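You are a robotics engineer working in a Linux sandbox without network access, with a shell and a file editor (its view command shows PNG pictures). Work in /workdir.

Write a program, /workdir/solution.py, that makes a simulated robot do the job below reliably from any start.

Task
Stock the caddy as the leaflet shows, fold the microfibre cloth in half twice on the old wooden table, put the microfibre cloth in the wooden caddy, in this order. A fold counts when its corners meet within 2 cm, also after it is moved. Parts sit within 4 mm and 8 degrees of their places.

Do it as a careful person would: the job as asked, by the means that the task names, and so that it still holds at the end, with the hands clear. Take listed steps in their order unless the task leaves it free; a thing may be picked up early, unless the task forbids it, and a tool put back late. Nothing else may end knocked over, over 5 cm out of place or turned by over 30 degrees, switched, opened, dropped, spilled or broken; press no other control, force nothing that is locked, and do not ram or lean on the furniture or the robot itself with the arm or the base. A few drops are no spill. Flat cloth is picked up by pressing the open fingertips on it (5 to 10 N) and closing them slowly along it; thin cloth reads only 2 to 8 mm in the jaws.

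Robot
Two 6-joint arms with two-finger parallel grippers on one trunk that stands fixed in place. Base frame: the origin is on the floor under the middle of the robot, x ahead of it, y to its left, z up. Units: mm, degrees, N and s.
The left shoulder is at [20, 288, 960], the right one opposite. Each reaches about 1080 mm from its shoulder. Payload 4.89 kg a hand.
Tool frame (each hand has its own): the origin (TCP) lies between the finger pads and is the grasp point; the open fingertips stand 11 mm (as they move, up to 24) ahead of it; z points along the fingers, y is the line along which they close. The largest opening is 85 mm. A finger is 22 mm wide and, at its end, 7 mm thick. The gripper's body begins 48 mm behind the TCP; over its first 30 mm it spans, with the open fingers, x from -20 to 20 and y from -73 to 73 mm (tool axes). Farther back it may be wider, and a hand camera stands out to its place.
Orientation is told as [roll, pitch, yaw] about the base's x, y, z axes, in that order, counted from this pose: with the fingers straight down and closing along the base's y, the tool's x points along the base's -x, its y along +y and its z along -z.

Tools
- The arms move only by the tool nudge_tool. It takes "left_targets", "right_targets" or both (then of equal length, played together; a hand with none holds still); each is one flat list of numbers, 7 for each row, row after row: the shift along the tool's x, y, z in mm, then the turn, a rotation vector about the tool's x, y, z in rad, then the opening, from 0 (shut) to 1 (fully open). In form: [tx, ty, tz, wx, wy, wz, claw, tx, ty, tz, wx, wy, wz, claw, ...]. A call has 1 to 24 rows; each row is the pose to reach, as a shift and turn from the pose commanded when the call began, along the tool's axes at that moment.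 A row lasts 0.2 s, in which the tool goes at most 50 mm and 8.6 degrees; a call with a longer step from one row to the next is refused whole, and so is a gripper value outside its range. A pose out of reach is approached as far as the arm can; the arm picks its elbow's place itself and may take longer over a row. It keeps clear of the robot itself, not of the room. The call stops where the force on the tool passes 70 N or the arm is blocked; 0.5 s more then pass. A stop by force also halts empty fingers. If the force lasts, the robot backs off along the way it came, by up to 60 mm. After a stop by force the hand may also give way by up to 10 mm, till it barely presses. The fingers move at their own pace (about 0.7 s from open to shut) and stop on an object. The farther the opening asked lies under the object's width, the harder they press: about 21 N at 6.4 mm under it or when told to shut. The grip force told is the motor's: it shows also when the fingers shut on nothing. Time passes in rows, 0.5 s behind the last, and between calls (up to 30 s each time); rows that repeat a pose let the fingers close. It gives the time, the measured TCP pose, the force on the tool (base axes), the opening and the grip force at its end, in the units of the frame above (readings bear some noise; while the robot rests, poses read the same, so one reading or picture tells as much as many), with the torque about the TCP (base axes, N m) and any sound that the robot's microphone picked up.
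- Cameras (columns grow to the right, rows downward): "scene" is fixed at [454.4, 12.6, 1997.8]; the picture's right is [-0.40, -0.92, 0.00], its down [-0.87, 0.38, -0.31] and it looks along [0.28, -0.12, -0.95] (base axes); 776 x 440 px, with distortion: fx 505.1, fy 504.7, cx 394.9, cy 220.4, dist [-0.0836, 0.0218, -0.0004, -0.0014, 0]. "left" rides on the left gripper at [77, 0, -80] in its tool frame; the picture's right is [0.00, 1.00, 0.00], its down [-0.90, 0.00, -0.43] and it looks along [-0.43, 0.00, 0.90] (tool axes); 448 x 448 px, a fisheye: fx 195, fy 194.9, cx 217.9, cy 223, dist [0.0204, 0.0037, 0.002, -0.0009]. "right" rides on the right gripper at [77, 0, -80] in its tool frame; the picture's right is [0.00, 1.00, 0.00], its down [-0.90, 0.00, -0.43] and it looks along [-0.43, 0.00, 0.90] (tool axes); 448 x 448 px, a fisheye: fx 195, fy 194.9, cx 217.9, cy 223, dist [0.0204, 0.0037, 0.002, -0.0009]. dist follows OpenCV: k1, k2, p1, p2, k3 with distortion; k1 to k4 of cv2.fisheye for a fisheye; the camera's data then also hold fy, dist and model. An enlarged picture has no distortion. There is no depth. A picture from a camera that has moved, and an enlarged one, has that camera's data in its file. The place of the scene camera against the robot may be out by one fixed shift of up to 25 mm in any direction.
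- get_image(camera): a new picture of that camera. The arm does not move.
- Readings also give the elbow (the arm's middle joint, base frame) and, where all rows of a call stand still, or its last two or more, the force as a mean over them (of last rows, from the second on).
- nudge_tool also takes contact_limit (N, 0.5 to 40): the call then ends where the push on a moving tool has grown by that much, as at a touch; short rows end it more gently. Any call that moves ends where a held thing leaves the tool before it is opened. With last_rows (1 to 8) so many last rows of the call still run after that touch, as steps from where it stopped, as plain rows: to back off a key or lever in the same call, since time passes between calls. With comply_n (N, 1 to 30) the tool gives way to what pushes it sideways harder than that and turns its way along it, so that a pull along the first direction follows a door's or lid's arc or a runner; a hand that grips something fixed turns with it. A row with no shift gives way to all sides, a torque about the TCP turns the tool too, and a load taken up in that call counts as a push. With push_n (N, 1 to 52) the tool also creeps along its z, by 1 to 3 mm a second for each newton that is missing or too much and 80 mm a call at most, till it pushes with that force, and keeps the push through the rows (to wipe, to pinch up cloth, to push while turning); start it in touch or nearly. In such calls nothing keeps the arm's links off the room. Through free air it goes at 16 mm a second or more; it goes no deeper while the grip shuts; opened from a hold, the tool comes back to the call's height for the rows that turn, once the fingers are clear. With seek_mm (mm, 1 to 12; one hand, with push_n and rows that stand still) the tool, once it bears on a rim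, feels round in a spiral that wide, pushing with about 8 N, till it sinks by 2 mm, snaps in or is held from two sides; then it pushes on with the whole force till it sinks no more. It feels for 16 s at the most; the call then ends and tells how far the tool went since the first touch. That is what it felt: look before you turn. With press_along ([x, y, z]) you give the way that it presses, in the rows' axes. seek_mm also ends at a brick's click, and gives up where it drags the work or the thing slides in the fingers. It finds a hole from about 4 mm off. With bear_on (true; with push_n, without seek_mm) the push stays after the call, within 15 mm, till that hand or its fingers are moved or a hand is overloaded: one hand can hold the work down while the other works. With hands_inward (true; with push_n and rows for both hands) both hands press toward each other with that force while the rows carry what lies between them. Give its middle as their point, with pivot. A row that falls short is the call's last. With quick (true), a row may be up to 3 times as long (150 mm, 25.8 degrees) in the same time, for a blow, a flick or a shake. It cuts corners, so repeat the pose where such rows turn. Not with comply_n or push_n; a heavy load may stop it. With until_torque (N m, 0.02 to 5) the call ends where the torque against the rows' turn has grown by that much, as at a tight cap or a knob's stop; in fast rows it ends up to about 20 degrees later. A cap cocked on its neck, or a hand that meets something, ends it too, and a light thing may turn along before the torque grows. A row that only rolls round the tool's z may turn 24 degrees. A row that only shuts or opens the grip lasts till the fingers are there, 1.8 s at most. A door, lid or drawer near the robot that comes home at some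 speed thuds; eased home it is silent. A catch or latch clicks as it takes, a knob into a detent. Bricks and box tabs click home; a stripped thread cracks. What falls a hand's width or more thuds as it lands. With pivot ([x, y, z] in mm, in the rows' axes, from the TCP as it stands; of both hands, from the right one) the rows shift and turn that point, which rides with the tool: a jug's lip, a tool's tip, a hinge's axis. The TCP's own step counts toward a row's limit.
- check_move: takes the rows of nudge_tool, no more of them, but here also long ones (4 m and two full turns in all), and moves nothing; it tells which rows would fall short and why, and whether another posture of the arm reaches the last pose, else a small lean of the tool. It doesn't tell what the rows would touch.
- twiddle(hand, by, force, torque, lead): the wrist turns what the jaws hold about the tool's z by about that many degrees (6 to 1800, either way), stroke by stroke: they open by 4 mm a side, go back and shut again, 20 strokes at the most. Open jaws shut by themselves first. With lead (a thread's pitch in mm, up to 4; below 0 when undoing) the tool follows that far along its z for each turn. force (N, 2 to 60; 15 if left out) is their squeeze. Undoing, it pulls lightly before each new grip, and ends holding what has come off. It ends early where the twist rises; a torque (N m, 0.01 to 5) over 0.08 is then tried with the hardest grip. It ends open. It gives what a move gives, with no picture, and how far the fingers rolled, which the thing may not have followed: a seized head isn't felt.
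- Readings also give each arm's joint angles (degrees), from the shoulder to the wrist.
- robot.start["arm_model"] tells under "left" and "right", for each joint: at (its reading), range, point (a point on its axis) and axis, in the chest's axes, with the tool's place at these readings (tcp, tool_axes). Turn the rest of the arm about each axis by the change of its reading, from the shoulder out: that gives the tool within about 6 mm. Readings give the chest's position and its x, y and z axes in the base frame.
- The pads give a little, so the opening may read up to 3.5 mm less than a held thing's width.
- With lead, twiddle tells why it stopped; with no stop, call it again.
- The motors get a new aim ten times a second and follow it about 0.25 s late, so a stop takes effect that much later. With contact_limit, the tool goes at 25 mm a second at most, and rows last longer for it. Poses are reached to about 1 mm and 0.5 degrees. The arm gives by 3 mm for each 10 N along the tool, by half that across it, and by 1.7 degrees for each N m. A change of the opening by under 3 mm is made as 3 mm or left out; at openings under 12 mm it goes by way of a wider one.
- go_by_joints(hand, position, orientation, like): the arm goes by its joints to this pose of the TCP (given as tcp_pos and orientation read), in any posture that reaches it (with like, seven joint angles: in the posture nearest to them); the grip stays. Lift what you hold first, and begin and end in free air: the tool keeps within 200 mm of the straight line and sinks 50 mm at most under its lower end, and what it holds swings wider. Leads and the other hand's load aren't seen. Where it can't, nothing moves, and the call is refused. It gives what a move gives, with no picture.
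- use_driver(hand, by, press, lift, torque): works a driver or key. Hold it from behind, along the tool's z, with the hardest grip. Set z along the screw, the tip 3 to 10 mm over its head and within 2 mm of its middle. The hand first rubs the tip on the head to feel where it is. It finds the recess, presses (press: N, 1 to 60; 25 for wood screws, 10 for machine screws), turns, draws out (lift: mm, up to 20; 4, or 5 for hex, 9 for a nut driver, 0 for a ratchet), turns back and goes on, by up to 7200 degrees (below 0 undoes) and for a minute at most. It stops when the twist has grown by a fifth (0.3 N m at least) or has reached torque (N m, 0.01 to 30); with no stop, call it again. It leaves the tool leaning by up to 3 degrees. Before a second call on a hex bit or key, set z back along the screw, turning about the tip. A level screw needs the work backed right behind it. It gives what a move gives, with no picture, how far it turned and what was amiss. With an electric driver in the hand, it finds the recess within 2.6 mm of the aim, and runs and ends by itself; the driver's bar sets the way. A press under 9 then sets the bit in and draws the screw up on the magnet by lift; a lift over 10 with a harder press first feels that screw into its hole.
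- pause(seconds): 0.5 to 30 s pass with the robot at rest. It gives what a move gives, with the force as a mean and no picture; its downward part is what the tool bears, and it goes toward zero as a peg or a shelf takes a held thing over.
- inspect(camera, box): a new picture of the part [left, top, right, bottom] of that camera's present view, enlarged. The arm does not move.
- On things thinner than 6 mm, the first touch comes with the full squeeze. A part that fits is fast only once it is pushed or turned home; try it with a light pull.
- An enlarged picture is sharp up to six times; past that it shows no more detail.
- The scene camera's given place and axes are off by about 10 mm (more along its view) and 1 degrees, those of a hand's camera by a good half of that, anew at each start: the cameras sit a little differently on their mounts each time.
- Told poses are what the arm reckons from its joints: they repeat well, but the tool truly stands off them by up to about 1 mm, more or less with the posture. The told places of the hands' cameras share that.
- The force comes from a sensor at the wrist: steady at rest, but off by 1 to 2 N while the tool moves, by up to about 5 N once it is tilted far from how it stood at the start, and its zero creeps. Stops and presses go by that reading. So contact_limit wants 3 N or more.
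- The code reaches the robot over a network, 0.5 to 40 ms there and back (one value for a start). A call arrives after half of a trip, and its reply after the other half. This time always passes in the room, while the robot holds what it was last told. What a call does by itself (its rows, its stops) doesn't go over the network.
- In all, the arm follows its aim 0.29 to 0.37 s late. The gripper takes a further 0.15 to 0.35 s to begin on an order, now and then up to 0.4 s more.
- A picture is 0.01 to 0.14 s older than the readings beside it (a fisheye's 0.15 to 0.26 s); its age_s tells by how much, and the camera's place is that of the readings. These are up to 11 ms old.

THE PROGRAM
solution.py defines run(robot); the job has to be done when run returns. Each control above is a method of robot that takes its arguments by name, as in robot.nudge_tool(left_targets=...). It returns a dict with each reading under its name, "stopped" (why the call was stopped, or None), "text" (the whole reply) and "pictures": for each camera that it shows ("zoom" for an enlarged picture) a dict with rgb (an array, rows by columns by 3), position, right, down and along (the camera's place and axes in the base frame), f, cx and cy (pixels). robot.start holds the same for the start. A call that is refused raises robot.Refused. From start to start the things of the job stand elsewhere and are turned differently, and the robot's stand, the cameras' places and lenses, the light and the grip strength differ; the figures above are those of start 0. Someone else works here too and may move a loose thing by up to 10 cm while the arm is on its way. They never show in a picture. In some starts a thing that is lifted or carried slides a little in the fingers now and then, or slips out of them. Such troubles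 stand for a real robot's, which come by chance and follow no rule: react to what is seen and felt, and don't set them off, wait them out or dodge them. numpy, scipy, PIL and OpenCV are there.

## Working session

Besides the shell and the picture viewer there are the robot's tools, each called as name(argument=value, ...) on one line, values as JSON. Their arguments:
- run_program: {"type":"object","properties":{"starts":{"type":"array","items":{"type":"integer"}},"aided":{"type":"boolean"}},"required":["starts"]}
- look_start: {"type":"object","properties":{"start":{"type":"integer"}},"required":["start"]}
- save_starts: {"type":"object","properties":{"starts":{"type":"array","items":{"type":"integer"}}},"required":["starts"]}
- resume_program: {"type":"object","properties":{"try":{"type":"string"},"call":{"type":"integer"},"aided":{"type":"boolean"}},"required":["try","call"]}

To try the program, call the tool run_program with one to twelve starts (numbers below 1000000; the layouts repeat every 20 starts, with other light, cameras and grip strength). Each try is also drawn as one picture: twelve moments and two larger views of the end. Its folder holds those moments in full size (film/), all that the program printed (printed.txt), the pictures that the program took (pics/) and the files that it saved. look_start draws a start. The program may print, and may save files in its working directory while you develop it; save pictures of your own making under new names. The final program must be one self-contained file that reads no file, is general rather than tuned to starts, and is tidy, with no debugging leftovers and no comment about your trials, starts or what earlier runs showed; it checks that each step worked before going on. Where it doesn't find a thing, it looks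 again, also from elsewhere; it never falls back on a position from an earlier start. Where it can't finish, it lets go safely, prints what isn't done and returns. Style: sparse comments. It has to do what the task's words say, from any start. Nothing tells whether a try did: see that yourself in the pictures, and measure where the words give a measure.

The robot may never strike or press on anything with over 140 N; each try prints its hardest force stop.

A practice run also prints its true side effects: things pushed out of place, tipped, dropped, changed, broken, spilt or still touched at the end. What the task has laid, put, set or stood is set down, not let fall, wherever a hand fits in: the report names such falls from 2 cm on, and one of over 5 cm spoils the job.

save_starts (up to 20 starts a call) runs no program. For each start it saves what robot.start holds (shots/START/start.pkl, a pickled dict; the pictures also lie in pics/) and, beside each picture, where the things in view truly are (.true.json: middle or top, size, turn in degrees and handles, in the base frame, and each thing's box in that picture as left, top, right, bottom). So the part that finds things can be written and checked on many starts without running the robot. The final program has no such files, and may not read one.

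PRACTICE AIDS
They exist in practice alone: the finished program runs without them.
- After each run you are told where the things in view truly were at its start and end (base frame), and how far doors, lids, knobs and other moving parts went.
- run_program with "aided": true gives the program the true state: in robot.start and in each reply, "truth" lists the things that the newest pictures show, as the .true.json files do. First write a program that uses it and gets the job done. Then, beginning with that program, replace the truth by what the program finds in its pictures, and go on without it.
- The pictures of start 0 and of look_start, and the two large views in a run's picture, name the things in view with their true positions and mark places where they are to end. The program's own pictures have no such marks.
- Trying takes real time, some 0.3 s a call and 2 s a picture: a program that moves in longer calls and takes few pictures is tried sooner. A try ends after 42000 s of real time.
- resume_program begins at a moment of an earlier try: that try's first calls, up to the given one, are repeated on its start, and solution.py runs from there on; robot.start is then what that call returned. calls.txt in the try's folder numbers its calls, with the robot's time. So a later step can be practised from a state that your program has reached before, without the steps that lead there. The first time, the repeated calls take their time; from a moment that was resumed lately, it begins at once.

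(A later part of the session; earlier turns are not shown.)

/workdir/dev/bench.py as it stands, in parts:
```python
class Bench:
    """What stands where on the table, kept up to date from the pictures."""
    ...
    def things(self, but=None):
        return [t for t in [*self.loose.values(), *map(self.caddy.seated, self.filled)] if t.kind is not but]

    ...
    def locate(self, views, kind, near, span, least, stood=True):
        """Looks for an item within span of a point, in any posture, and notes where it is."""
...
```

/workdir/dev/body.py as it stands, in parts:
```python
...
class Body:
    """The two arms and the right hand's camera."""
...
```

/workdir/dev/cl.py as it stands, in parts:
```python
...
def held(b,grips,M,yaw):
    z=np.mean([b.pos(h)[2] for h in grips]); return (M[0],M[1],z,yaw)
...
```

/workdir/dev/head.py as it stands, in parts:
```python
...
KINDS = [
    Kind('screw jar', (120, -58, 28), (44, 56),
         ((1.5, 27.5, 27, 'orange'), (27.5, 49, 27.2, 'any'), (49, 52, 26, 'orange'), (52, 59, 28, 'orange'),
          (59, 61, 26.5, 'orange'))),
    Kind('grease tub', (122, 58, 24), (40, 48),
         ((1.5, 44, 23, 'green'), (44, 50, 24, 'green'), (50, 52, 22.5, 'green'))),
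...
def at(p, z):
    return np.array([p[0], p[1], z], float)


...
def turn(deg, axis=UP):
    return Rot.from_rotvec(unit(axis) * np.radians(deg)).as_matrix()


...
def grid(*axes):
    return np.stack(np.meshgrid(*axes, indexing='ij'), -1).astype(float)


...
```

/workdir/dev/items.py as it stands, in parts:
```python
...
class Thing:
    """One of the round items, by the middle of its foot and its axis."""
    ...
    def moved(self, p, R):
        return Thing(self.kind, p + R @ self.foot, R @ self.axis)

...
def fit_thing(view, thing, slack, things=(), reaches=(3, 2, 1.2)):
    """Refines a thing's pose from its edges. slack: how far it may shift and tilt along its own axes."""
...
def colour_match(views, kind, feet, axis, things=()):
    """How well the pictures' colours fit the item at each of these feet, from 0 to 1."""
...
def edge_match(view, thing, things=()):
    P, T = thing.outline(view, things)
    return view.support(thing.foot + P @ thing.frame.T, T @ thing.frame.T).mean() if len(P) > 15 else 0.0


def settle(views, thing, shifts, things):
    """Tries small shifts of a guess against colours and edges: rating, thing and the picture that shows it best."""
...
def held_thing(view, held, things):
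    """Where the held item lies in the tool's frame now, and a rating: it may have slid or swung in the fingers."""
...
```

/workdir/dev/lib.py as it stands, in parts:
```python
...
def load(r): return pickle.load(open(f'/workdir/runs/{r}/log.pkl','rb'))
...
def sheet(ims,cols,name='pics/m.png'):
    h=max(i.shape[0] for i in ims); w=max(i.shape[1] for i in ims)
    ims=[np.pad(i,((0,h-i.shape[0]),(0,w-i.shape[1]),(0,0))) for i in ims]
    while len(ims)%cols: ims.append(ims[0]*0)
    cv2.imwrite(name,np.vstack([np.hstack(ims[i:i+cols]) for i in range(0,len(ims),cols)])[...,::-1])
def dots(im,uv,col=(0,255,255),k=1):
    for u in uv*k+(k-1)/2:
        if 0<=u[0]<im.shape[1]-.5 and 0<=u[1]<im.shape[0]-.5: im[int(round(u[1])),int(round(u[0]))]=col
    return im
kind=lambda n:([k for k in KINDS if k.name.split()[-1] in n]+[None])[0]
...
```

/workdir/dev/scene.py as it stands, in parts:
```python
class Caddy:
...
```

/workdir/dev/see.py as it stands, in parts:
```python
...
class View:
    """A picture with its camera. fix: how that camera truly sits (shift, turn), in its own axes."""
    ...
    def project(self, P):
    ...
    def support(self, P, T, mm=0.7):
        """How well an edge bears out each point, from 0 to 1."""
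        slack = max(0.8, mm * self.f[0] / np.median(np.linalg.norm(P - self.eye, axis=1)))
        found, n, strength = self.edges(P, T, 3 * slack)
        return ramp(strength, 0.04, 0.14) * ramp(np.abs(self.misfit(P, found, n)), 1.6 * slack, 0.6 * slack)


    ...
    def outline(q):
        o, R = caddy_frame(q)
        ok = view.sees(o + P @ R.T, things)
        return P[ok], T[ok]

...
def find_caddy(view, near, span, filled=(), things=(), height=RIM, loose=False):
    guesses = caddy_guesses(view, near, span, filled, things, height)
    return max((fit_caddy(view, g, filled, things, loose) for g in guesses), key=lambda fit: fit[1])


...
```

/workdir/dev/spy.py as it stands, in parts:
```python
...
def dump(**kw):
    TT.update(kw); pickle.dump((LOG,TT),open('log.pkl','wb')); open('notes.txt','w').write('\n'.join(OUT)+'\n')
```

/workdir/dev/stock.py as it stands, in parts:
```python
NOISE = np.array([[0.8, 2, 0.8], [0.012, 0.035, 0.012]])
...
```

```bash
cd /workdir && sed -n 1,130p dev/see.py; cat dev/t_held3.py
```

```text
class Boxes:
    """Boxes in a frame, as something that hides the view."""

    def __init__(self, p, R, boxes):
        self.p, self.R, self.boxes = p, R, np.array(boxes, float)

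    def blocks(self, eye, P, grow=0.0):
        o, d = (eye - self.p) @ self.R, (P - eye) @ self.R
        d = np.where(np.abs(d) < 1e-6, 1e-6, d)
        hit = np.zeros(P.shape[:-1], bool)
        for low, high in self.boxes:
            a, b = (low - grow - o) / d, (high + grow - o) / d
            enter, leave = np.minimum(a, b).max(-1), np.maximum(a, b).min(-1)
            hit |= (enter <= leave) & (enter <= 1) & (leave >= 0)
        return hit


class View:
    """A picture with its camera. fix: how that camera truly sits (shift, turn), in its own axes."""

    def __init__(self, pic, fix, hand=None):
        self.pic, self.hand = pic, hand
        self.rgb = np.asarray(pic['rgb'])
        self.f = np.array([pic['f'], pic.get('fy', pic['f'])], float)
        self.c = np.array([pic['cx'], pic['cy']]) - 0.5
        self.fisheye = pic.get('model') == 'fisheye'
        self.told = Rot.from_matrix(np.array([pic[k] for k in ('right', 'down', 'along')], float).T)
        self.tone = np.sqrt(self.rgb.astype('f4'))
        self.tints = None
        self.mount(fix)

    def mount(self, fix):
        self.eye = np.asarray(self.pic['position'], float) + self.told.apply(fix[:3])
        self.axes = (self.told * Rot.from_rotvec(fix[3:])).as_matrix()

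    def project(self, P):
        d = (P - self.eye) @ self.axes
        if self.fisheye:
            r = np.maximum(np.hypot(d[..., 0], d[..., 1]), 1e-9)
            a = np.minimum(np.arctan2(r, d[..., 2]), 1.5)
            s = a * np.polyval([*self.pic['dist'][::-1], 1], a * a) / r
        else:
            s = 1 / np.maximum(d[..., 2], 1e-3)
        return d[..., :2] * s[..., None] * self.f + self.c

    def inside(self, uv):
        ok = ((uv > 4) & (uv < np.array(self.rgb.shape[1::-1]) - 5)).all(-1)
        return ok & (np.linalg.norm(uv - self.c, axis=-1) < 212) if self.fisheye else ok

    def sees(self, P, things=()):
        """Which points are in the picture, hidden neither by the hand nor by the things."""
        p, R, width = self.hand
        ok = self.inside(self.project(P)) & ~Boxes(p, R, hand_boxes(width)[:-1]).blocks(self.eye, P)
        for thing in things:
            ok &= ~thing.blocks(self.eye, P, 1.5)
        return ok

    def flat(self, image, P):
        uv = self.project(P).astype('f4')
        return cv2.remap(image, uv[..., 0], uv[..., 1], cv2.INTER_LINEAR, borderMode=cv2.BORDER_REPLICATE)

    def tint(self, colour):
        """How well each pixel fits a colour, from 0 to 1."""
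        if self.tints is None:
            h, s, v = cv2.split(cv2.cvtColor(cv2.GaussianBlur(self.rgb.astype('f4') / 255, (0, 0), 0.6),
                                             cv2.COLOR_RGB2HSV))
            h, burnt, v = (h + 60) % 360 - 60, ramp(v, 0.9, 0.97), v / np.percentile(v, 85)
            self.tints = {name: ramp(h, a, b) * ramp(h, d, c) * ramp(s, *strong) * ramp(v, 0.06, 0.14)
                          for name, (a, b, c, d, strong) in HUES.items()}
            light_yellow = burnt * ramp(h, 48, 54) * ramp(h, 68, 62) * ramp(s, 0.14, 0.28)
            self.tints.update(white=ramp(s, 0.36, 0.16) * ramp(v, 0.25, 0.55), any=np.ones_like(v),
                              black=ramp(v, 0.5, 0.33) * ramp(s, 0.55, 0.38), pale=1 - s,
                              grey=ramp(v, 0.85, 0.55) * ramp(s, 0.4, 0.24), burnt=burnt * ramp(s, 0.45, 0.3),
                              yellow=np.maximum(self.tints['yellow'], light_yellow))
        return self.tints[colour]

    def shows(self, colour, P):
        uv = np.clip(np.round(self.project(P)).astype(int), 0, np.array(self.rgb.shape[1::-1]) - 1)
        return self.tint(colour)[uv[..., 1], uv[..., 0]]

    def edges(self, P, T, reach, image=None):
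        """The strongest edge within reach (px) of each point, across its tangent: place, normal, strength."""
        uv = self.project(P)
        t = unit(self.project(P + 0.2 * T) - uv)
        n = t[:, ::-1] * [1, -1]
        s = np.arange(-reach - 2.5, reach + 2.6, 0.5)
        cut = 0
        for k in (-1, 0, 1):
            q = ((uv + k * t)[:, None] + n[:, None] * s[:, None]).astype('f4')
            cut = cut + cv2.remap(self.tone if image is None else image, q[..., 0], q[..., 1], cv2.INTER_CUBIC,
                                  borderMode=cv2.BORDER_REPLICATE) / 3
        g = np.linalg.norm(np.atleast_3d(gaussian_filter1d(cut, 1.5, axis=1, order=1)), axis=2)
        peaks = g * (g >= maximum_filter(g, (1, 3))) * np.exp(-0.5 * (s / reach) ** 2)
        i = np.argmax(peaks[:, 4:-4], 1) + 4
        a, b, c = (g[np.arange(len(i)), i + k] for k in (-1, 0, 1))
        off = s[i] + 0.5 * np.clip(0.5 * (a - c) / np.minimum(a - 2 * b + c, -1e-6), -1, 1)
        return uv + n * off[:, None], n, b * (b >= np.maximum(a, c))

    def contrast(self, P, T, shifts):
        """For each shift of the points, how much of them lies on edges along their tangents, from 0 to 1."""
        step = max(1.0, 1.2 * self.f[0] / np.linalg.norm(P.mean(0) - self.eye))
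        n = unit(self.project(P + 0.2 * T) - self.project(P))[:, ::-1] * [step, -step]
        uv = self.project(P + shifts[:, None])
        a, b = (cv2.remap(self.tone, *cv2.split((uv + s * n).astype('f4')), cv2.INTER_LINEAR,
                          borderMode=cv2.BORDER_REPLICATE) for s in (-1, 1))
        change = np.linalg.norm(a - b, axis=2)
        return (change / (change + 1.2)).mean(1)

    def misfit(self, P, found, normals):
        return ((self.project(P) - found) * normals).sum(1)

    def support(self, P, T, mm=0.7):
        """How well an edge bears out each point, from 0 to 1."""
        slack = max(0.8, mm * self.f[0] / np.median(np.linalg.norm(P - self.eye, axis=1)))
        found, n, strength = self.edges(P, T, 3 * slack)
        return ramp(strength, 0.04, 0.14) * ramp(np.abs(self.misfit(P, found, n)), 1.6 * slack, 0.6 * slack)


def solve(residuals, x, scale=0.7):
    """Least squares that shrugs off outliers."""
    for loss in ('soft_l1', 'cauchy'):
        x = x + least_squares(lambda d: residuals(x + d), np.zeros(len(x)), loss=loss, f_scale=scale,
                              x_scale='jac', max_nfev=25).x
    return x


def track(view, pose, outline, place, reaches, prior=None):
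    """Fits pose to the picture's edges. outline(pose) gives model points and tangents, place their frame."""
import os,glob; os.environ['PARTS']='head geo see items scene body bench stock'
exec(open('/workdir/dev/lib.py').read())
def rate(view,held,things):
    thing=held.moved(*view.hand[:2])
    return edge_match(view,thing,things)*np.sqrt(colour_match([view],held.kind,thing.foot[None],thing.axis,things)[0])
rows=[]
for d in sorted(glob.glob('/workdir/runs/043_start*'))[int(sys.argv[1])::2]:
    LOG,TT=load(d.split('/')[-1]); caddy=Caddy(TT['pose']); held=None; k=None
    for e in LOG:
        for n in e.get('notes',[]):
            if n[0]=='locate' and n[2]=='1' and k is None: k=kind(n[1])
        if not e['tag'].startswith(('held','reference')): continue
        T=[(np.linalg.norm(np.array(t['centre'])-e['p']),t) for t in e['truth'] if 'centre' in t and kind(t['name']) and 'vice' not in t['name']]
        t=min(T,key=lambda a:a[0]-(a[1]['centre'][2]>816)*30)[1]; K=kind(t['name']); v=V(e,TT['fix']); p,R=e['p'],e['R']
        if e['tag'].startswith('reference'):
            th=Thing(K,at(t['centre'],TABLE)).moved(-p@R,R.T); held,r=held_thing(v,th,[caddy]); c0=(np.array(t['centre'])-p)@R; m0=held.middle; continue
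        if held is None or held.kind is not K: continue
        now,r=held_thing(v,held,[caddy]); c=(np.array(t['centre'])-p)@R
        true=np.linalg.norm(c-c0); est=np.linalg.norm(now.middle-held.middle)
        if true>1.6 or est>1.6: print(d[-3:],e['n'],K.name,'true %.1f est %.1f rating %.2f prior %.2f'%(true,est,r,rate(v,held,[caddy])),flush=True)
        else: rows.append(r-rate(v,held,[caddy]))
        if true>3: held,c0=now,c
print(len(rows),np.percentile(rows,[5,50,95]))
```

save_starts(starts=[574])

```text
shots/574: start.pkl, pics/000_scene.true.json, pics/000_right.true.json, pics/000_left.true.json
```

```bash
cd /workdir && cat > dev/replay.py <<'E'
"""Offline views of an unaided run: Run(name).view(n)"""
import os,glob,json; os.environ['PARTS']='head geo see items scene body bench stock'
exec(open('/workdir/dev/lib.py').read())
class Run:
    def __init__(s,name):
        s.d=f'/workdir/runs/{name}/pics/'; st=pickle.load(open(f"/workdir/shots/{name.split('start')[1]}/start.pkl",'rb'))
        s.body=Body(type('R',(),{'start':st})); s.fix=np.zeros(6)
        s.names=sorted(os.path.basename(f)[:-5] for f in glob.glob(s.d+'*.json') if 'right' in f or 'zoom' in f)
    def view(s,n,w=85):
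        f=s.d+[x for x in s.names if int(x[:3])==n][0]; pic=json.load(open(f+'.json')); pic['rgb']=cv2.imread(f+'.png')[...,::-1].copy()
        L=s.body.lens; A=np.array([pic[k] for k in('right','down','along')]).T; B=np.array([L[k] for k in('right','down','along')]).T
        R=Rot.from_matrix(A@B.T).as_matrix(); p=np.array(pic['position'])-R@L['position']
        if 'zoom' not in f: pic=dict(L,**pic)
        return View(pic,s.fix,(p,R,w))
    def calibrate(s):
        views=[s.view(int(x[:3])) for x in s.names[1:7]]
        pose,rating=find_caddy(views[0],(690,-250,1170),300,loose=True)
        poses=[find_caddy(v,pose,30,height=pose[3],loose=True)[0] for v in views]
        s.fix,s.pose,agree=calibrate(views,poses); print('calib',s.fix,s.pose,agree)
E
cat > dev/t_574.py <<'E'
exec(open('/workdir/dev/replay.py').read())
r=Run('062_start574'); r.calibrate(); K=kind('brush')
b=Bench(r.body); b.caddy=Caddy(r.pose); b.edge=539; b.filled=KINDS[:5]
for n in (148,150): b.locate([r.view(n,38)],K,np.array([744,-370,803.]),15,.22)
th=b.loose.pop(K); print(th.foot,th.axis)
v=r.view(155,20.); p,R,_=v.hand; seen=th.moved(-p@R,R.T); held=Thing(K,seen.foot*[1,0,1],seen.axis*[1,0,1]); bias=np.zeros((2,3))
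print('held',held.foot,held.axis); ims=[]
for n in (155,159,164,167,170):
    v=r.view(n,20.); p,R,_=v.hand
    before=Thing(K,*[held.foot,held.axis]+bias); now,rating=held_thing(v,before,[b.caddy,*b.things()])
    ch=np.array([now.foot-before.foot,now.axis-before.axis]); t0=before.moved(p,R); T=[b.caddy,*b.things()]
    prior=edge_match(v,t0,T)*np.sqrt(colour_match([v],K,t0.foot[None],t0.axis,T)[0])
    print(n,'p',p,'foot',held.moved(p,R).foot,'change',ch[0],np.degrees(ch[1]),'rating %.2f prior %.2f'%(rating,prior))
    im=v.rgb.copy()
    for t,c in ((t0,(0,255,255)),(now.moved(p,R),(255,255,0))):
        P,_=t.outline(v,T); dots(im,v.project(t.foot+P@t.frame.T),c)
    ims.append(im)
    if n==155: bias=ch
    else:
        slid,swung=(ch-np.clip(ch,-NOISE,NOISE))*(rating>.35); held=Thing(K,held.foot+slid,held.axis+swung)
sheet(ims,3)
E
python dev/t_574.py
```

```text
calib [  5.55   4.02 -13.12   0.01  -0.01   0.01] [ 731.85 -184.07    2.54  779.76] 0.8758503401360545Traceback (most recent call last):
  File "/workdir/dev/t_574.py", line 4, in <module>
    for n in (148,150): b.locate([r.view(n,38)],K,np.array([744,-370,803.]),15,.22)
                        ~~~~~~~~^^^^^^^^^^^^^^^^^^^^^^^^^^^^^^^^^^^^^^^^^^^^^^^^^^^
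  File "<string>", line 68, in locate
NameError: name 'note' is not defined. Did you mean: 'None'?
```

```bash
cd /workdir && echo 'note=lambda *a,**k:None' >> dev/replay.py && python dev/t_574.py
```

```text
calib [  5.55   4.02 -13.12   0.01  -0.01   0.01] [ 731.85 -184.07    2.54  779.76] 0.8758503401360545
[ 744.49 -370.41  750.  ] [0. 0. 1.]
held [-0.77 -0.   64.43] [ 0.01 -0.   -1.  ]
155 p [ 744.06 -370.85  814.43] foot [ 744.05 -370.47  750.  ] change [-4.5  -0.74  9.01] [ 4.71 -0.01  0.22] rating 0.66 prior 0.55
159 p [ 748.86 -298.61  864.82] foot [ 749.46 -298.21  800.39] change [ 0.69 -0.07 -1.05] [ 0.  0. -0.] rating 0.61 prior 0.60
164 p [ 761.69 -142.61  864.54] foot [ 762.36 -142.7   800.36] change [ 0.68  0.05 -0.75] [ 0. -0.  0.] rating 0.69 prior 0.70
167 p [ 797.31 -104.7   865.07] foot [ 797.61 -105.13  800.89] change [ 0.8  -0.08 -0.97] [ 0. -0.  0.] rating 0.69 prior 0.71
170 p [ 799.14 -106.71  875.72] foot [ 795.78 -103.15  811.9 ] change [ 1.09 -0.12 -1.45] [0.13 0.07 0.01] rating 0.74 prior 0.75
```

View /workdir/pics/m.png

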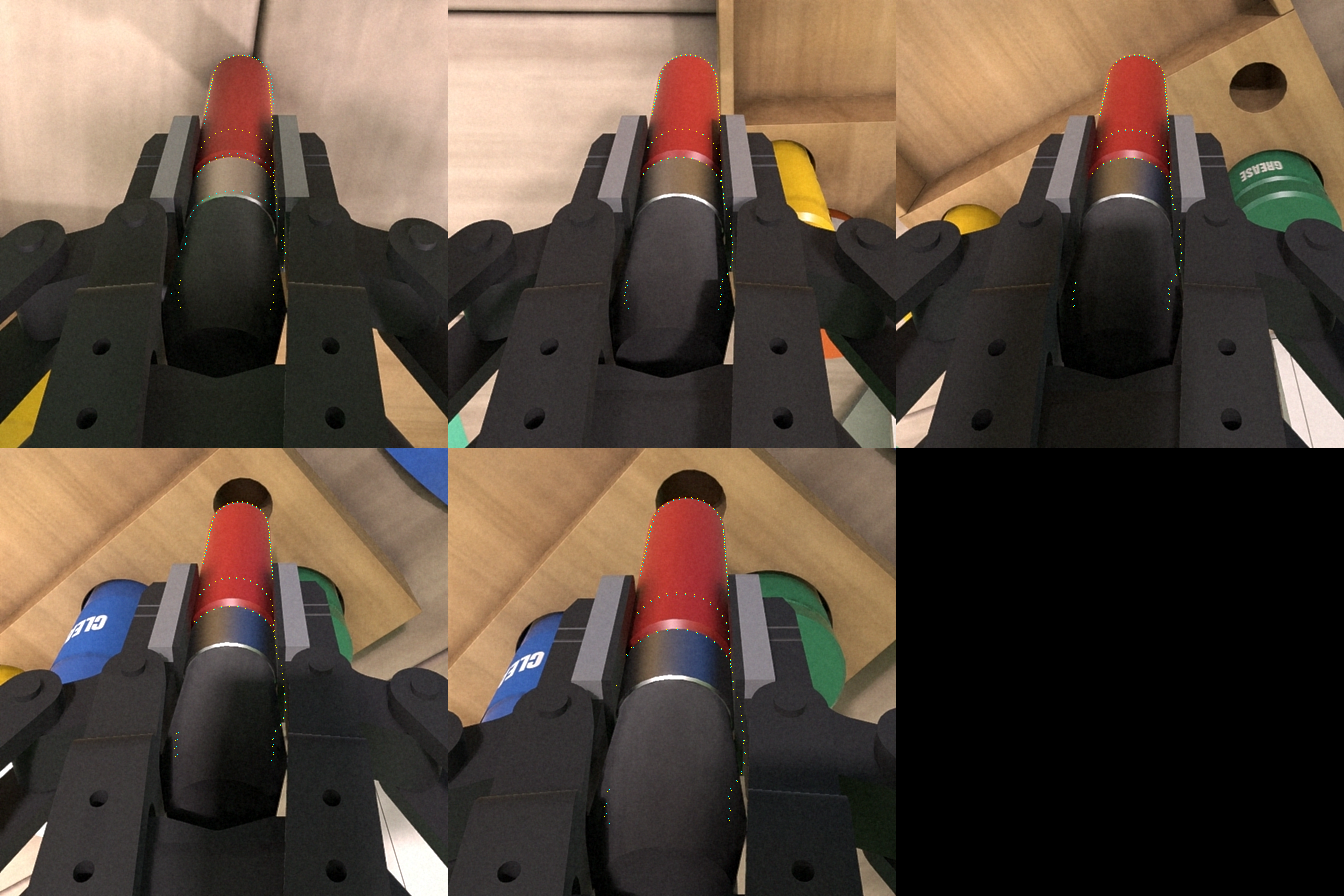

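```bash
cd /workdir
cat > dev/t_rate.py <<'E'
"""collects candidate poses of held items with the parts of their ratings -> dev/cand_K.pkl"""
exec(open('/workdir/dev/replay.py').read())
def parts(view,thing,things):
    P,T=thing.outline(view,things)
    if len(P)<=15: return None
    s=view.support(thing.foot+P@thing.frame.T,T@thing.frame.T)
    return dict(z=P[:,2],side=np.abs(T[:,2])>.5,s=s,col=colour_match([view],thing.kind,thing.foot[None],thing.axis,things)[0])
def cands(view,held,things):
    p,R,_=view.hand; kind=held.kind; out=[]
    grip=held.foot-held.axis*(held.foot[2]-14)/held.axis[2] if held.axis[2]<-0.7 else held.middle
    guesses=[]
    for swing in [-5,-2.5,0,2.5,5]:
        S=turn(swing,[0,1,0]); thing=held.moved(grip-S@grip,S)
        slides=grid(np.arange(kind.hold[0]-held.length-8,7),[0]).reshape(-1,2)@[thing.axis,np.cross([0,1,0],thing.axis)]@R.T
        guesses.append(settle([view],thing.moved(p,R),slides,things)[:2])
    for j,thing in enumerate([held.moved(p,R)]+[g[1] for g in sorted(guesses,key=lambda g:-g[0])]):
        for slack in ([1,1,1,0,0],[1,1,1,.6,.6]):
            thing=fit_thing(view,thing,np.array(slack),things,(2,1.2)); now=thing.moved(-p@R,R.T); d=parts(view,thing,things)
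            if d: out.append(dict(d,j=j,dfoot=now.foot-held.foot,dmid=now.middle-held.middle,daxis=now.axis-held.axis,foot=now.foot,axis=now.axis))
    return out
if __name__=='__main__':
  rows=[]; part=int(sys.argv[1])
  for d in sorted(glob.glob('/workdir/runs/04[38]_start*')+glob.glob('/workdir/runs/052_start*'))[part::2]:
    LOG,TT=load(d.split('/')[-1]); caddy=Caddy(TT['pose']); held=None
    for e in LOG:
        if not e['tag'].startswith(('held','reference')): continue
        T=[(np.linalg.norm(np.array(t['centre'])-e['p']),t) for t in e['truth'] if 'centre' in t and kind(t['name']) and 'vice' not in t['name']]
        t=min(T,key=lambda a:a[0]-(a[1]['centre'][2]>816)*30)[1]; K=kind(t['name']); v=V(e,TT['fix']); p,R=e['p'],e['R']; c=(np.array(t['centre'])-p)@R
        ref=e['tag'].startswith('reference')
        if ref: held=Thing(K,at(t['centre'],t['foot_top_z'][0])).moved(-p@R,R.T); c0=c
        if held is None or held.kind is not K: continue
        C=cands(v,held,[caddy]); rows.append(dict(run=d.split('/')[-1],n=e['n'],kind=K.name,ref=ref,true=c-c0,C=C))
        if ref and C: q=max([q for q in C if q['j']==0] or C,key=lambda q:q['s'].mean()); held=Thing(K,q['foot'],q['axis'])
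    pickle.dump(rows,open(f'/workdir/dev/cand_{part}.pkl','wb'))
  if part==0:
    r=Run('062_start574'); r.calibrate(); K=kind('brush'); caddy=Caddy(r.pose); held=Thing(K,[-.77,0,64.43],[.005,0,-1])
    for n in (155,159,164,167,170): rows.append(dict(run='574',n=n,kind='brush',ref=n==155,true=np.zeros(3),C=cands(r.view(n,20.),held,[caddy,*map(caddy.seated,KINDS[:5])])))
    pickle.dump(rows,open(f'/workdir/dev/cand_{part}.pkl','wb'))
E
(OMP_NUM_THREADS=1 python dev/t_rate.py 0 > /tmp/r0.txt 2>&1 &) ; OMP_NUM_THREADS=1 timeout 570 python dev/t_rate.py 1 > /tmp/r1.txt 2>&1; cat /tmp/r0.txt /tmp/r1.txt; ls -la dev/cand_*; pgrep -f t_rate
```

```text
-rw-r--r-- 1 agent agent 12966187 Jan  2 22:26 dev/cand_0.pkl
-rw-r--r-- 1 agent agent 13349302 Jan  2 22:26 dev/cand_1.pkl
21264
```

```bash
cd /workdir && sleep 20; pgrep -f t_rate.py; cat /tmp/r0.txt; cat > dev/t_rate2.py <<'E'
import pickle,numpy as np
np.set_printoptions(precision=2,suppress=True,linewidth=200)
rows=sum((pickle.load(open(f'/workdir/dev/cand_{i}.pkl','rb')) for i in (0,1)),[])
print(len(rows),sum(r['run']=='574' for r in rows))
pen=lambda q:min(.12,1.2*np.linalg.norm(q['daxis']))
m=lambda a:a.mean() if len(a) else 0.
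def rings(q):
    c=~q['side']; return [q['s'][c&(np.abs(q['z']-z)<.01)] for z in np.unique(q['z'][c].round(2))]
RAT={'R0':lambda q:q['s'].mean()*q['col']**.5-pen(q),
 'cross':lambda q:m(q['s'][~q['side']])*q['col']**.5-pen(q),
 'geo':lambda q:(m(q['s'][~q['side']])*m(q['s'][q['side']]))**.5*q['col']**.5-pen(q),
 'R0+shift':lambda q:q['s'].mean()*q['col']**.5-min(.2,1.2*np.linalg.norm(q['daxis'])+.012*np.linalg.norm(q['dfoot']))}
if __name__=='__main__':
  for name,f in RAT.items():
    print(name)
    for k in sorted({r['kind'] for r in rows}):
        M=[];S=[]
        for r in rows:
            if r['kind']!=k or not r['C']: continue
            err=np.array([np.linalg.norm(q['dmid']-r['true']) for q in r['C']]); v=np.array([f(q) for q in r['C']])
            if (err<3).any() and (err>4).any(): (S if np.linalg.norm(r['true'])>3 else M).append(v[err<3].max()-v[err>4].max())
        M=np.sort(M); print('  %-12s still n=%3d'%(k,len(M)),M[:6],'| slid',np.sort(S)[:8])
E
python dev/t_rate2.py
```

```text
calib [  5.55   4.02 -13.12   0.01  -0.01   0.01] [ 731.85 -184.07    2.54  779.76] 0.8758503401360545
807 5
R0
  brush        still n=143 [-0.34 -0.34 -0.22 -0.14 -0.13 -0.1 ] | slid [-0.03  0.25  0.32  0.56]
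  cleaner can  still n= 38 [0.09 0.14 0.14 0.15 0.15 0.16] | slid [0.07 0.35]
  grease tub   still n=  9 [0.09 0.16 0.18 0.18 0.21 0.23] | slid [0.3  0.32 0.4 ]
  oil bottle   still n= 55 [-0.06 -0.05 -0.04 -0.04 -0.    0.02] | slid [-0.01  0.06  0.39  0.41]
  screw jar    still n=  1 [0.3] | slid [0.25 0.27 0.3  0.31 0.33 0.33 0.42]
  torch        still n= 93 [-0.12 -0.1  -0.01  0.01  0.02  0.03] | slid [-0.01  0.06  0.16  0.19  0.24]
cross
  brush        still n=143 [-0.4  -0.36 -0.23 -0.09 -0.07 -0.06] | slid [-0.07  0.28  0.32  0.65]
  cleaner can  still n= 38 [0.05 0.14 0.15 0.16 0.16 0.17] | slid [0.15 0.29]
  grease tub   still n=  9 [0.09 0.13 0.17 0.19 0.19 0.24] | slid [0.33 0.36 0.46]
  oil bottle   still n= 55 [-0.09 -0.08 -0.08 -0.05 -0.04 -0.04] | slid [-0.04  0.02  0.46  0.49]
  screw jar    still n=  1 [0.31] | slid [0.29 0.3  0.34 0.35 0.36 0.4  0.46]
  torch        still n= 93 [-0.22 -0.14 -0.12  0.    0.01  0.03] | slid [0.06 0.07 0.1  0.13 0.37]
geo
  brush        still n=143 [-0.33 -0.33 -0.21 -0.15 -0.14 -0.11] | slid [-0.03  0.24  0.33  0.56]
  cleaner can  still n= 38 [0.1  0.13 0.14 0.15 0.15 0.16] | slid [0.07 0.35]
  grease tub   still n=  9 [0.07 0.12 0.18 0.21 0.24 0.28] | slid [0.28 0.29 0.36]
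  oil bottle   still n= 55 [-0.06 -0.04 -0.04 -0.04  0.    0.03] | slid [-0.01  0.06  0.38  0.41]
  screw jar    still n=  1 [0.31] | slid [0.17 0.21 0.21 0.24 0.24 0.25 0.36]
  torch        still n= 93 [-0.14 -0.1   0.    0.01  0.03  0.04] | slid [0.   0.07 0.16 0.19 0.32]
R0+shift
  brush        still n=143 [-0.35 -0.33 -0.21 -0.11 -0.05 -0.01] | slid [-0.13  0.16  0.22  0.39]
  cleaner can  still n= 38 [0.11 0.17 0.19 0.19 0.2  0.21] | slid [0.13 0.21]
  grease tub   still n=  9 [0.11 0.18 0.19 0.2  0.22 0.25] | slid [0.24 0.32 0.34]
  oil bottle   still n= 55 [-0.04 -0.03 -0.03 -0.03  0.01  0.02] | slid [0.03 0.07 0.2  0.24]
  screw jar    still n=  1 [0.32] | slid [0.13 0.14 0.17 0.22 0.23 0.27 0.27]
  torch        still n= 93 [-0.12 -0.07  0.01  0.02  0.04  0.05] | slid [0.01 0.04 0.07 0.21 0.24]
```

```bash
cd /workdir && cat > dev/t_rate3.py <<'E'
exec(open('/workdir/dev/t_rate2.py').read().split("if __name__")[0])
f=RAT['R0']
for r in rows:
    if not r['C']: continue
    err=np.array([np.linalg.norm(q['dmid']-r['true']) for q in r['C']]); v=np.array([f(q) for q in r['C']])
    if (err<3).any() and (err>4).any() and v[err<3].max()-v[err>4].max()<0.01:
        a=r['C'][np.where(err<3,v,-9).argmax()]; b=r['C'][np.where(err>4,v,-9).argmax()]
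        print(r['run'],r['n'],r['kind'],'ref' if r['ref'] else '','true',r['true'])
        for t,q in (('good',a),('bad ',b)): print('    ',t,'j%d'%q['j'],'%.2f'%f(q),q['dfoot'].round(1),'sw %.1f'%np.degrees(q['daxis'][0]),'col %.2f side %.2f(%d)'%(q['col'],m(q['s'][q['side']]),q['side'].sum()),' '.join('%.2f(%d)'%(s.mean(),len(s)) for s in rings(q)))
E
python dev/t_rate3.py
```

```text
807 5
043_start382 83 oil bottle ref true [0. 0. 0.]
     good j0 0.73 [-1.6 -0.1  0.4] sw -0.7 col 0.86 side 0.81(52) 0.97(23) 0.57(27) 0.80(10) 0.82(6) 1.00(6)
     bad  j3 0.73 [-1.8 -0.   1.6] sw -2.1 col 0.86 side 0.79(53) 0.98(24) 0.77(27) 0.77(10) 0.78(6) 1.00(6)
048_start361 120 brush ref true [0. 0. 0.]
     good j4 0.73 [-1.1  0.3  1.3] sw -1.2 col 0.87 side 0.79(55) 1.00(19) 0.81(20) 1.00(16) 0.63(6) 0.38(8)
     bad  j2 0.75 [-1.8  0.3  2.6] sw -1.4 col 0.95 side 0.76(56) 1.00(19) 0.85(21) 0.99(16) 0.80(6) 0.15(8)
048_start374 97 oil bottle  true [ 0.05 -0.29 20.5 ]
     good j1 0.62 [-3.2 -1.3 20.9] sw 2.5 col 0.80 side 0.93(58) 1.00(23) 0.42(30) 0.33(6) 0.39(6) 0.52(5)
     bad  j2 0.63 [-0.9 -1.3 15.6] sw 0.0 col 0.79 side 0.83(60) 1.00(23) 0.46(29) 0.45(8) 0.42(6) 0.15(5)
048_start374 112 torch ref true [0. 0. 0.]
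     good j0 0.63 [-2.6  0.1  0.3] sw -0.0 col 0.63 side 0.97(76) 1.00(21) 0.41(8) 0.63(28) 0.34(19)
     bad  j1 0.76 [-1.9  0.  -1.8] sw -2.3 col 0.88 side 0.90(77) 1.00(22) 0.20(8) 0.77(28) 0.96(22)
048_start374 139 torch  true [10.31  0.84 13.29]
     good j1 0.64 [15.5  0.9  8.9] sw -5.7 col 0.86 side 0.90(81) 0.86(21) 0.63(11) 0.61(29) 0.86(18)
     bad  j3 0.65 [9.5 0.8 8.5] sw -1.7 col 0.86 side 0.90(79) 0.42(21) 0.67(10) 0.67(32) 0.54(16)
048_start374 226 brush  true [-3.   -0.88 18.39]
     good j2 0.43 [-5.1  1.5 19. ] sw 2.5 col 0.93 side 0.57(61) 0.19(18) 0.50(18) 0.69(17) 0.00(1) 0.75(4) 0.35(17)
     bad  j0 0.46 [0.1 3.  1.8] sw 0.2 col 0.58 side 0.73(48) 0.67(18) 0.79(18) 0.29(16) 0.46(5) 0.33(10)
048_start387 109 torch  true [ 0.19 -0.01 -0.45]
     good j2 0.76 [ 0.9 -0.  -3.4] sw -1.2 col 0.83 side 0.91(76) 1.00(21) 0.20(9) 0.81(39) 0.97(11)
     bad  j5 0.75 [ 0.6 -0.1 -4.5] sw 0.3 col 0.83 side 0.94(76) 1.00(21) 0.88(9) 0.52(44) 0.92(10)
048_start390 120 brush  true [ 0.41 -0.42 -0.1 ]
     good j1 0.50 [-0.8  0.2  0.9] sw 0.0 col 0.39 side 0.78(58) 1.00(19) 0.65(21) 0.91(17) 0.60(6) 0.66(2)
     bad  j4 0.64 [0.6 0.2 3.2] sw -2.5 col 0.97 side 0.78(59) 0.33(19) 0.66(21) 0.89(18) 0.82(6) 0.00(2)
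048_start390 124 brush  true [1.45 0.7  0.3 ]
     good j3 0.58 [-2.4  1.  -0.8] sw 2.5 col 0.79 side 0.77(48) 0.42(19) 0.74(19) 0.79(16) 0.61(4) 1.00(2)
     bad  j4 0.80 [-1.5  1.   3.3] sw -1.0 col 0.87 side 0.86(47) 1.00(19) 0.82(19) 0.96(16) 0.80(5) 0.00(2)
048_start390 127 brush  true [0.83 0.55 0.7 ]
     good j1 0.81 [-1.1  1.2  1.9] sw -0.0 col 0.94 side 0.87(47) 0.93(19) 0.70(18) 0.70(16) 1.00(4) 0.78(2)
     bad  j4 0.84 [-1.6  1.3  3.9] sw -1.3 col 0.95 side 0.90(46) 1.00(19) 0.82(18) 0.89(16) 0.96(4) 0.06(2)
048_start392 103 torch  true [ 0.07 -0.19 -0.12]
     good j3 0.66 [ 0.9  0.  -2.3] sw -1.8 col 0.82 side 0.83(78) 0.86(21) 0.11(9) 0.77(37) 0.67(14)
     bad  j1 0.66 [-0.3 -0.1 -4.3] sw 0.0 col 0.85 side 0.91(76) 0.60(21) 0.14(9) 0.67(38) 0.40(13)
052_start410 83 oil bottle ref true [0. 0. 0.]
     good j0 0.29 [-2.3 -0.3  0.1] sw 0.0 col 0.50 side 0.38(54) 0.28(24) 0.46(29) 0.42(10) 0.78(6) 0.77(5)
     bad  j3 0.35 [-3.9  0.1  0.8] sw -0.7 col 0.47 side 0.42(53) 0.31(24) 0.67(29) 0.94(10) 0.82(6) 0.82(4)
574 155 brush ref true [0. 0. 0.]
     good j0 0.52 [ 0.3 -0.7 -1.2] sw -0.5 col 0.40 side 0.79(34) 0.98(19) 0.93(17) 0.87(15) 0.29(4)
     bad  j2 0.66 [-4.5 -0.7  9.1] sw 4.8 col 0.89 side 0.86(41) 0.98(19) 0.47(16) 0.93(15) 0.01(1) 0.72(6) 0.68(7)
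574 164 brush  true [0. 0. 0.]
     good j4 0.58 [ 0.9 -0.7  2.2] sw -2.5 col 0.93 side 0.85(35) 0.35(19) 0.44(16) 0.80(15) 0.55(4) 1.00(1)
     bad  j2 0.58 [-3.9 -0.7  7.7] sw 5.0 col 0.92 side 0.75(40) 1.00(18) 0.54(15) 0.87(15) 0.00(3) 0.37(5) 0.33(6)
574 167 brush  true [0. 0. 0.]
     good j2 0.51 [ 0.3 -0.6 -1.6] sw -0.3 col 0.40 side 0.81(33) 0.97(19) 0.70(16) 0.85(15) 0.61(4)
     bad  j5 0.62 [ 4.   0.1 14.6] sw -4.0 col 0.77 side 0.84(43) 0.99(19) 0.59(16) 0.90(15) 0.78(5) 0.12(5)
043_start387 110 torch  true [0.1  0.19 0.29]
     good j0 0.71 [ 0.3  0.3 -1.6] sw 0.4 col 0.79 side 0.95(76) 0.98(22) 0.59(9) 0.54(46) 0.67(9)
     bad  j1 0.80 [ 0.5  0.3 -4.2] sw 0.0 col 0.94 side 0.94(76) 0.94(22) 0.70(9) 0.55(41) 1.00(11)
043_start387 125 brush ref true [0. 0. 0.]
     good j0 0.73 [-1.3  0.1 -1.3] sw -0.6 col 0.88 side 0.75(48) 1.00(18) 0.78(19) 0.89(16) 0.33(5) 0.59(5)
     bad  j3 0.74 [-0.6  0.1 -4. ] sw 0.5 col 0.93 side 0.71(47) 1.00(18) 0.73(19) 0.87(18) 0.24(5) 0.97(3)
048_start391 131 brush  true [0.91 0.37 0.1 ]
     good j2 0.64 [-0.7  1.6  1.6] sw -0.0 col 0.77 side 0.73(58) 1.00(18) 0.57(20) 0.91(17) 0.53(7) 0.49(12)
     bad  j4 0.67 [-1.   1.7  3.4] sw -1.3 col 0.79 side 0.80(60) 1.00(18) 0.71(20) 0.97(17) 0.80(6) 0.26(12)
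048_start391 134 brush  true [0.61 0.54 0.2 ]
     good j0 0.75 [0.5 2.  0.9] sw -0.4 col 0.88 side 0.80(48) 0.93(18) 0.97(19) 0.86(15) 0.44(5) 0.38(9)
     bad  j3 0.75 [-0.9  1.9  5. ] sw -1.6 col 0.92 side 0.86(51) 0.93(19) 0.81(19) 0.81(16) 0.88(5) 0.27(9)
048_start393 118 brush ref true [0. 0. 0.]
     good j5 0.74 [ 0.3 -0.4  2.2] sw -2.0 col 0.97 side 0.68(52) 0.99(18) 0.88(19) 0.87(16) 0.64(5) 0.89(6)
     bad  j2 0.73 [-0.5 -0.5  3.4] sw -2.2 col 0.97 side 0.69(51) 1.00(18) 0.86(19) 0.87(16) 0.58(5) 0.80(6)
048_start393 126 brush  true [0.6  1.06 0.5 ]
     good j5 0.34 [ 3.7 -0.9  1.3] sw -5.0 col 0.70 side 0.49(45) 0.30(19) 0.39(18) 0.94(15) 0.92(5) 0.62(4)
     bad  j0 0.68 [-2.8 -0.4  1.7] sw -0.5 col 0.79 side 0.66(47) 1.00(19) 0.67(18) 0.97(15) 0.94(5) 0.77(4)
052_start401 100 oil bottle ref true [0. 0. 0.]
     good j0 0.72 [-2.2 -0.5 -1.7] sw 0.2 col 0.87 side 0.85(50) 1.00(23) 0.59(30) 0.23(8) 0.90(6)
     bad  j2 0.76 [-1.8 -0.3 -3.7] sw -0.0 col 0.85 side 0.84(49) 0.97(23) 0.64(30) 1.00(9) 0.69(6)
052_start401 152 brush ref true [0. 0. 0.]
     good j5 0.16 [ 3.2  0.9 -1. ] sw -5.0 col 0.38 side 0.41(44) 0.29(19) 0.36(18) 0.88(15) 0.33(5) 0.00(2)
     bad  j3 0.50 [-1.7  1.4 -3.5] sw -0.0 col 0.40 side 0.73(40) 0.99(19) 0.71(17) 0.97(16) 0.38(4) 0.58(2)
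052_start403 84 oil bottle ref true [0. 0. 0.]
     good j2 0.70 [-1.2 -0.7  0.2] sw 0.0 col 0.84 side 0.72(54) 0.93(24) 0.70(32) 0.90(10) 0.44(6) 1.00(2)
     bad  j1 0.76 [-1.7 -1.   2.3] sw -2.3 col 0.86 side 0.81(60) 0.97(24) 0.91(32) 0.96(10) 0.69(6)
052_start403 141 brush  true [ 0.44 -0.71  0.58]
     good j0 0.51 [ 0.4 -0.5 -0.5] sw 0.0 col 0.36 side 0.89(61) 0.90(18) 0.75(20) 0.93(17) 0.73(6) 0.54(10)
     bad  j1 0.53 [-3.5 -0.6  9.2] sw 4.9 col 0.75 side 0.92(60) 0.90(18) 0.46(18) 0.82(17) 0.64(5) 0.42(11) 0.39(18)
052_start407 123 brush ref true [0. 0. 0.]
     good j0 0.68 [-1.2  0.3 -0.5] sw -0.4 col 0.84 side 0.68(60) 0.99(18) 0.72(20) 0.91(17) 0.44(5) 0.75(8)
     bad  j2 0.70 [-1.9  0.4  2.1] sw -1.8 col 0.97 side 0.71(65) 1.00(18) 0.73(20) 0.82(18) 0.66(6) 0.49(10) 1.00(2)
052_start409 80 oil bottle ref true [0. 0. 0.]
     good j1 0.73 [-1.  -0.2 -1. ] sw 0.0 col 0.89 side 0.75(53) 1.00(24) 0.57(28) 0.92(12) 0.67(6) 1.00(5)
     bad  j2 0.77 [-1.7 -0.3  1.2] sw -2.5 col 0.90 side 0.84(54) 1.00(24) 0.81(29) 0.82(12) 0.77(6) 1.00(5)
052_start409 129 brush  true [ 0.99 -0.9   0.41]
     good j1 0.71 [0.4 0.4 1.6] sw -0.0 col 0.80 side 0.76(52) 1.00(19) 0.80(19) 0.90(16) 0.59(5) 0.33(7)
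     bad  j2 0.70 [-0.3  0.5  5. ] sw -2.0 col 0.86 side 0.79(57) 1.00(19) 0.85(20) 0.95(16) 0.67(6) 0.12(9)
```

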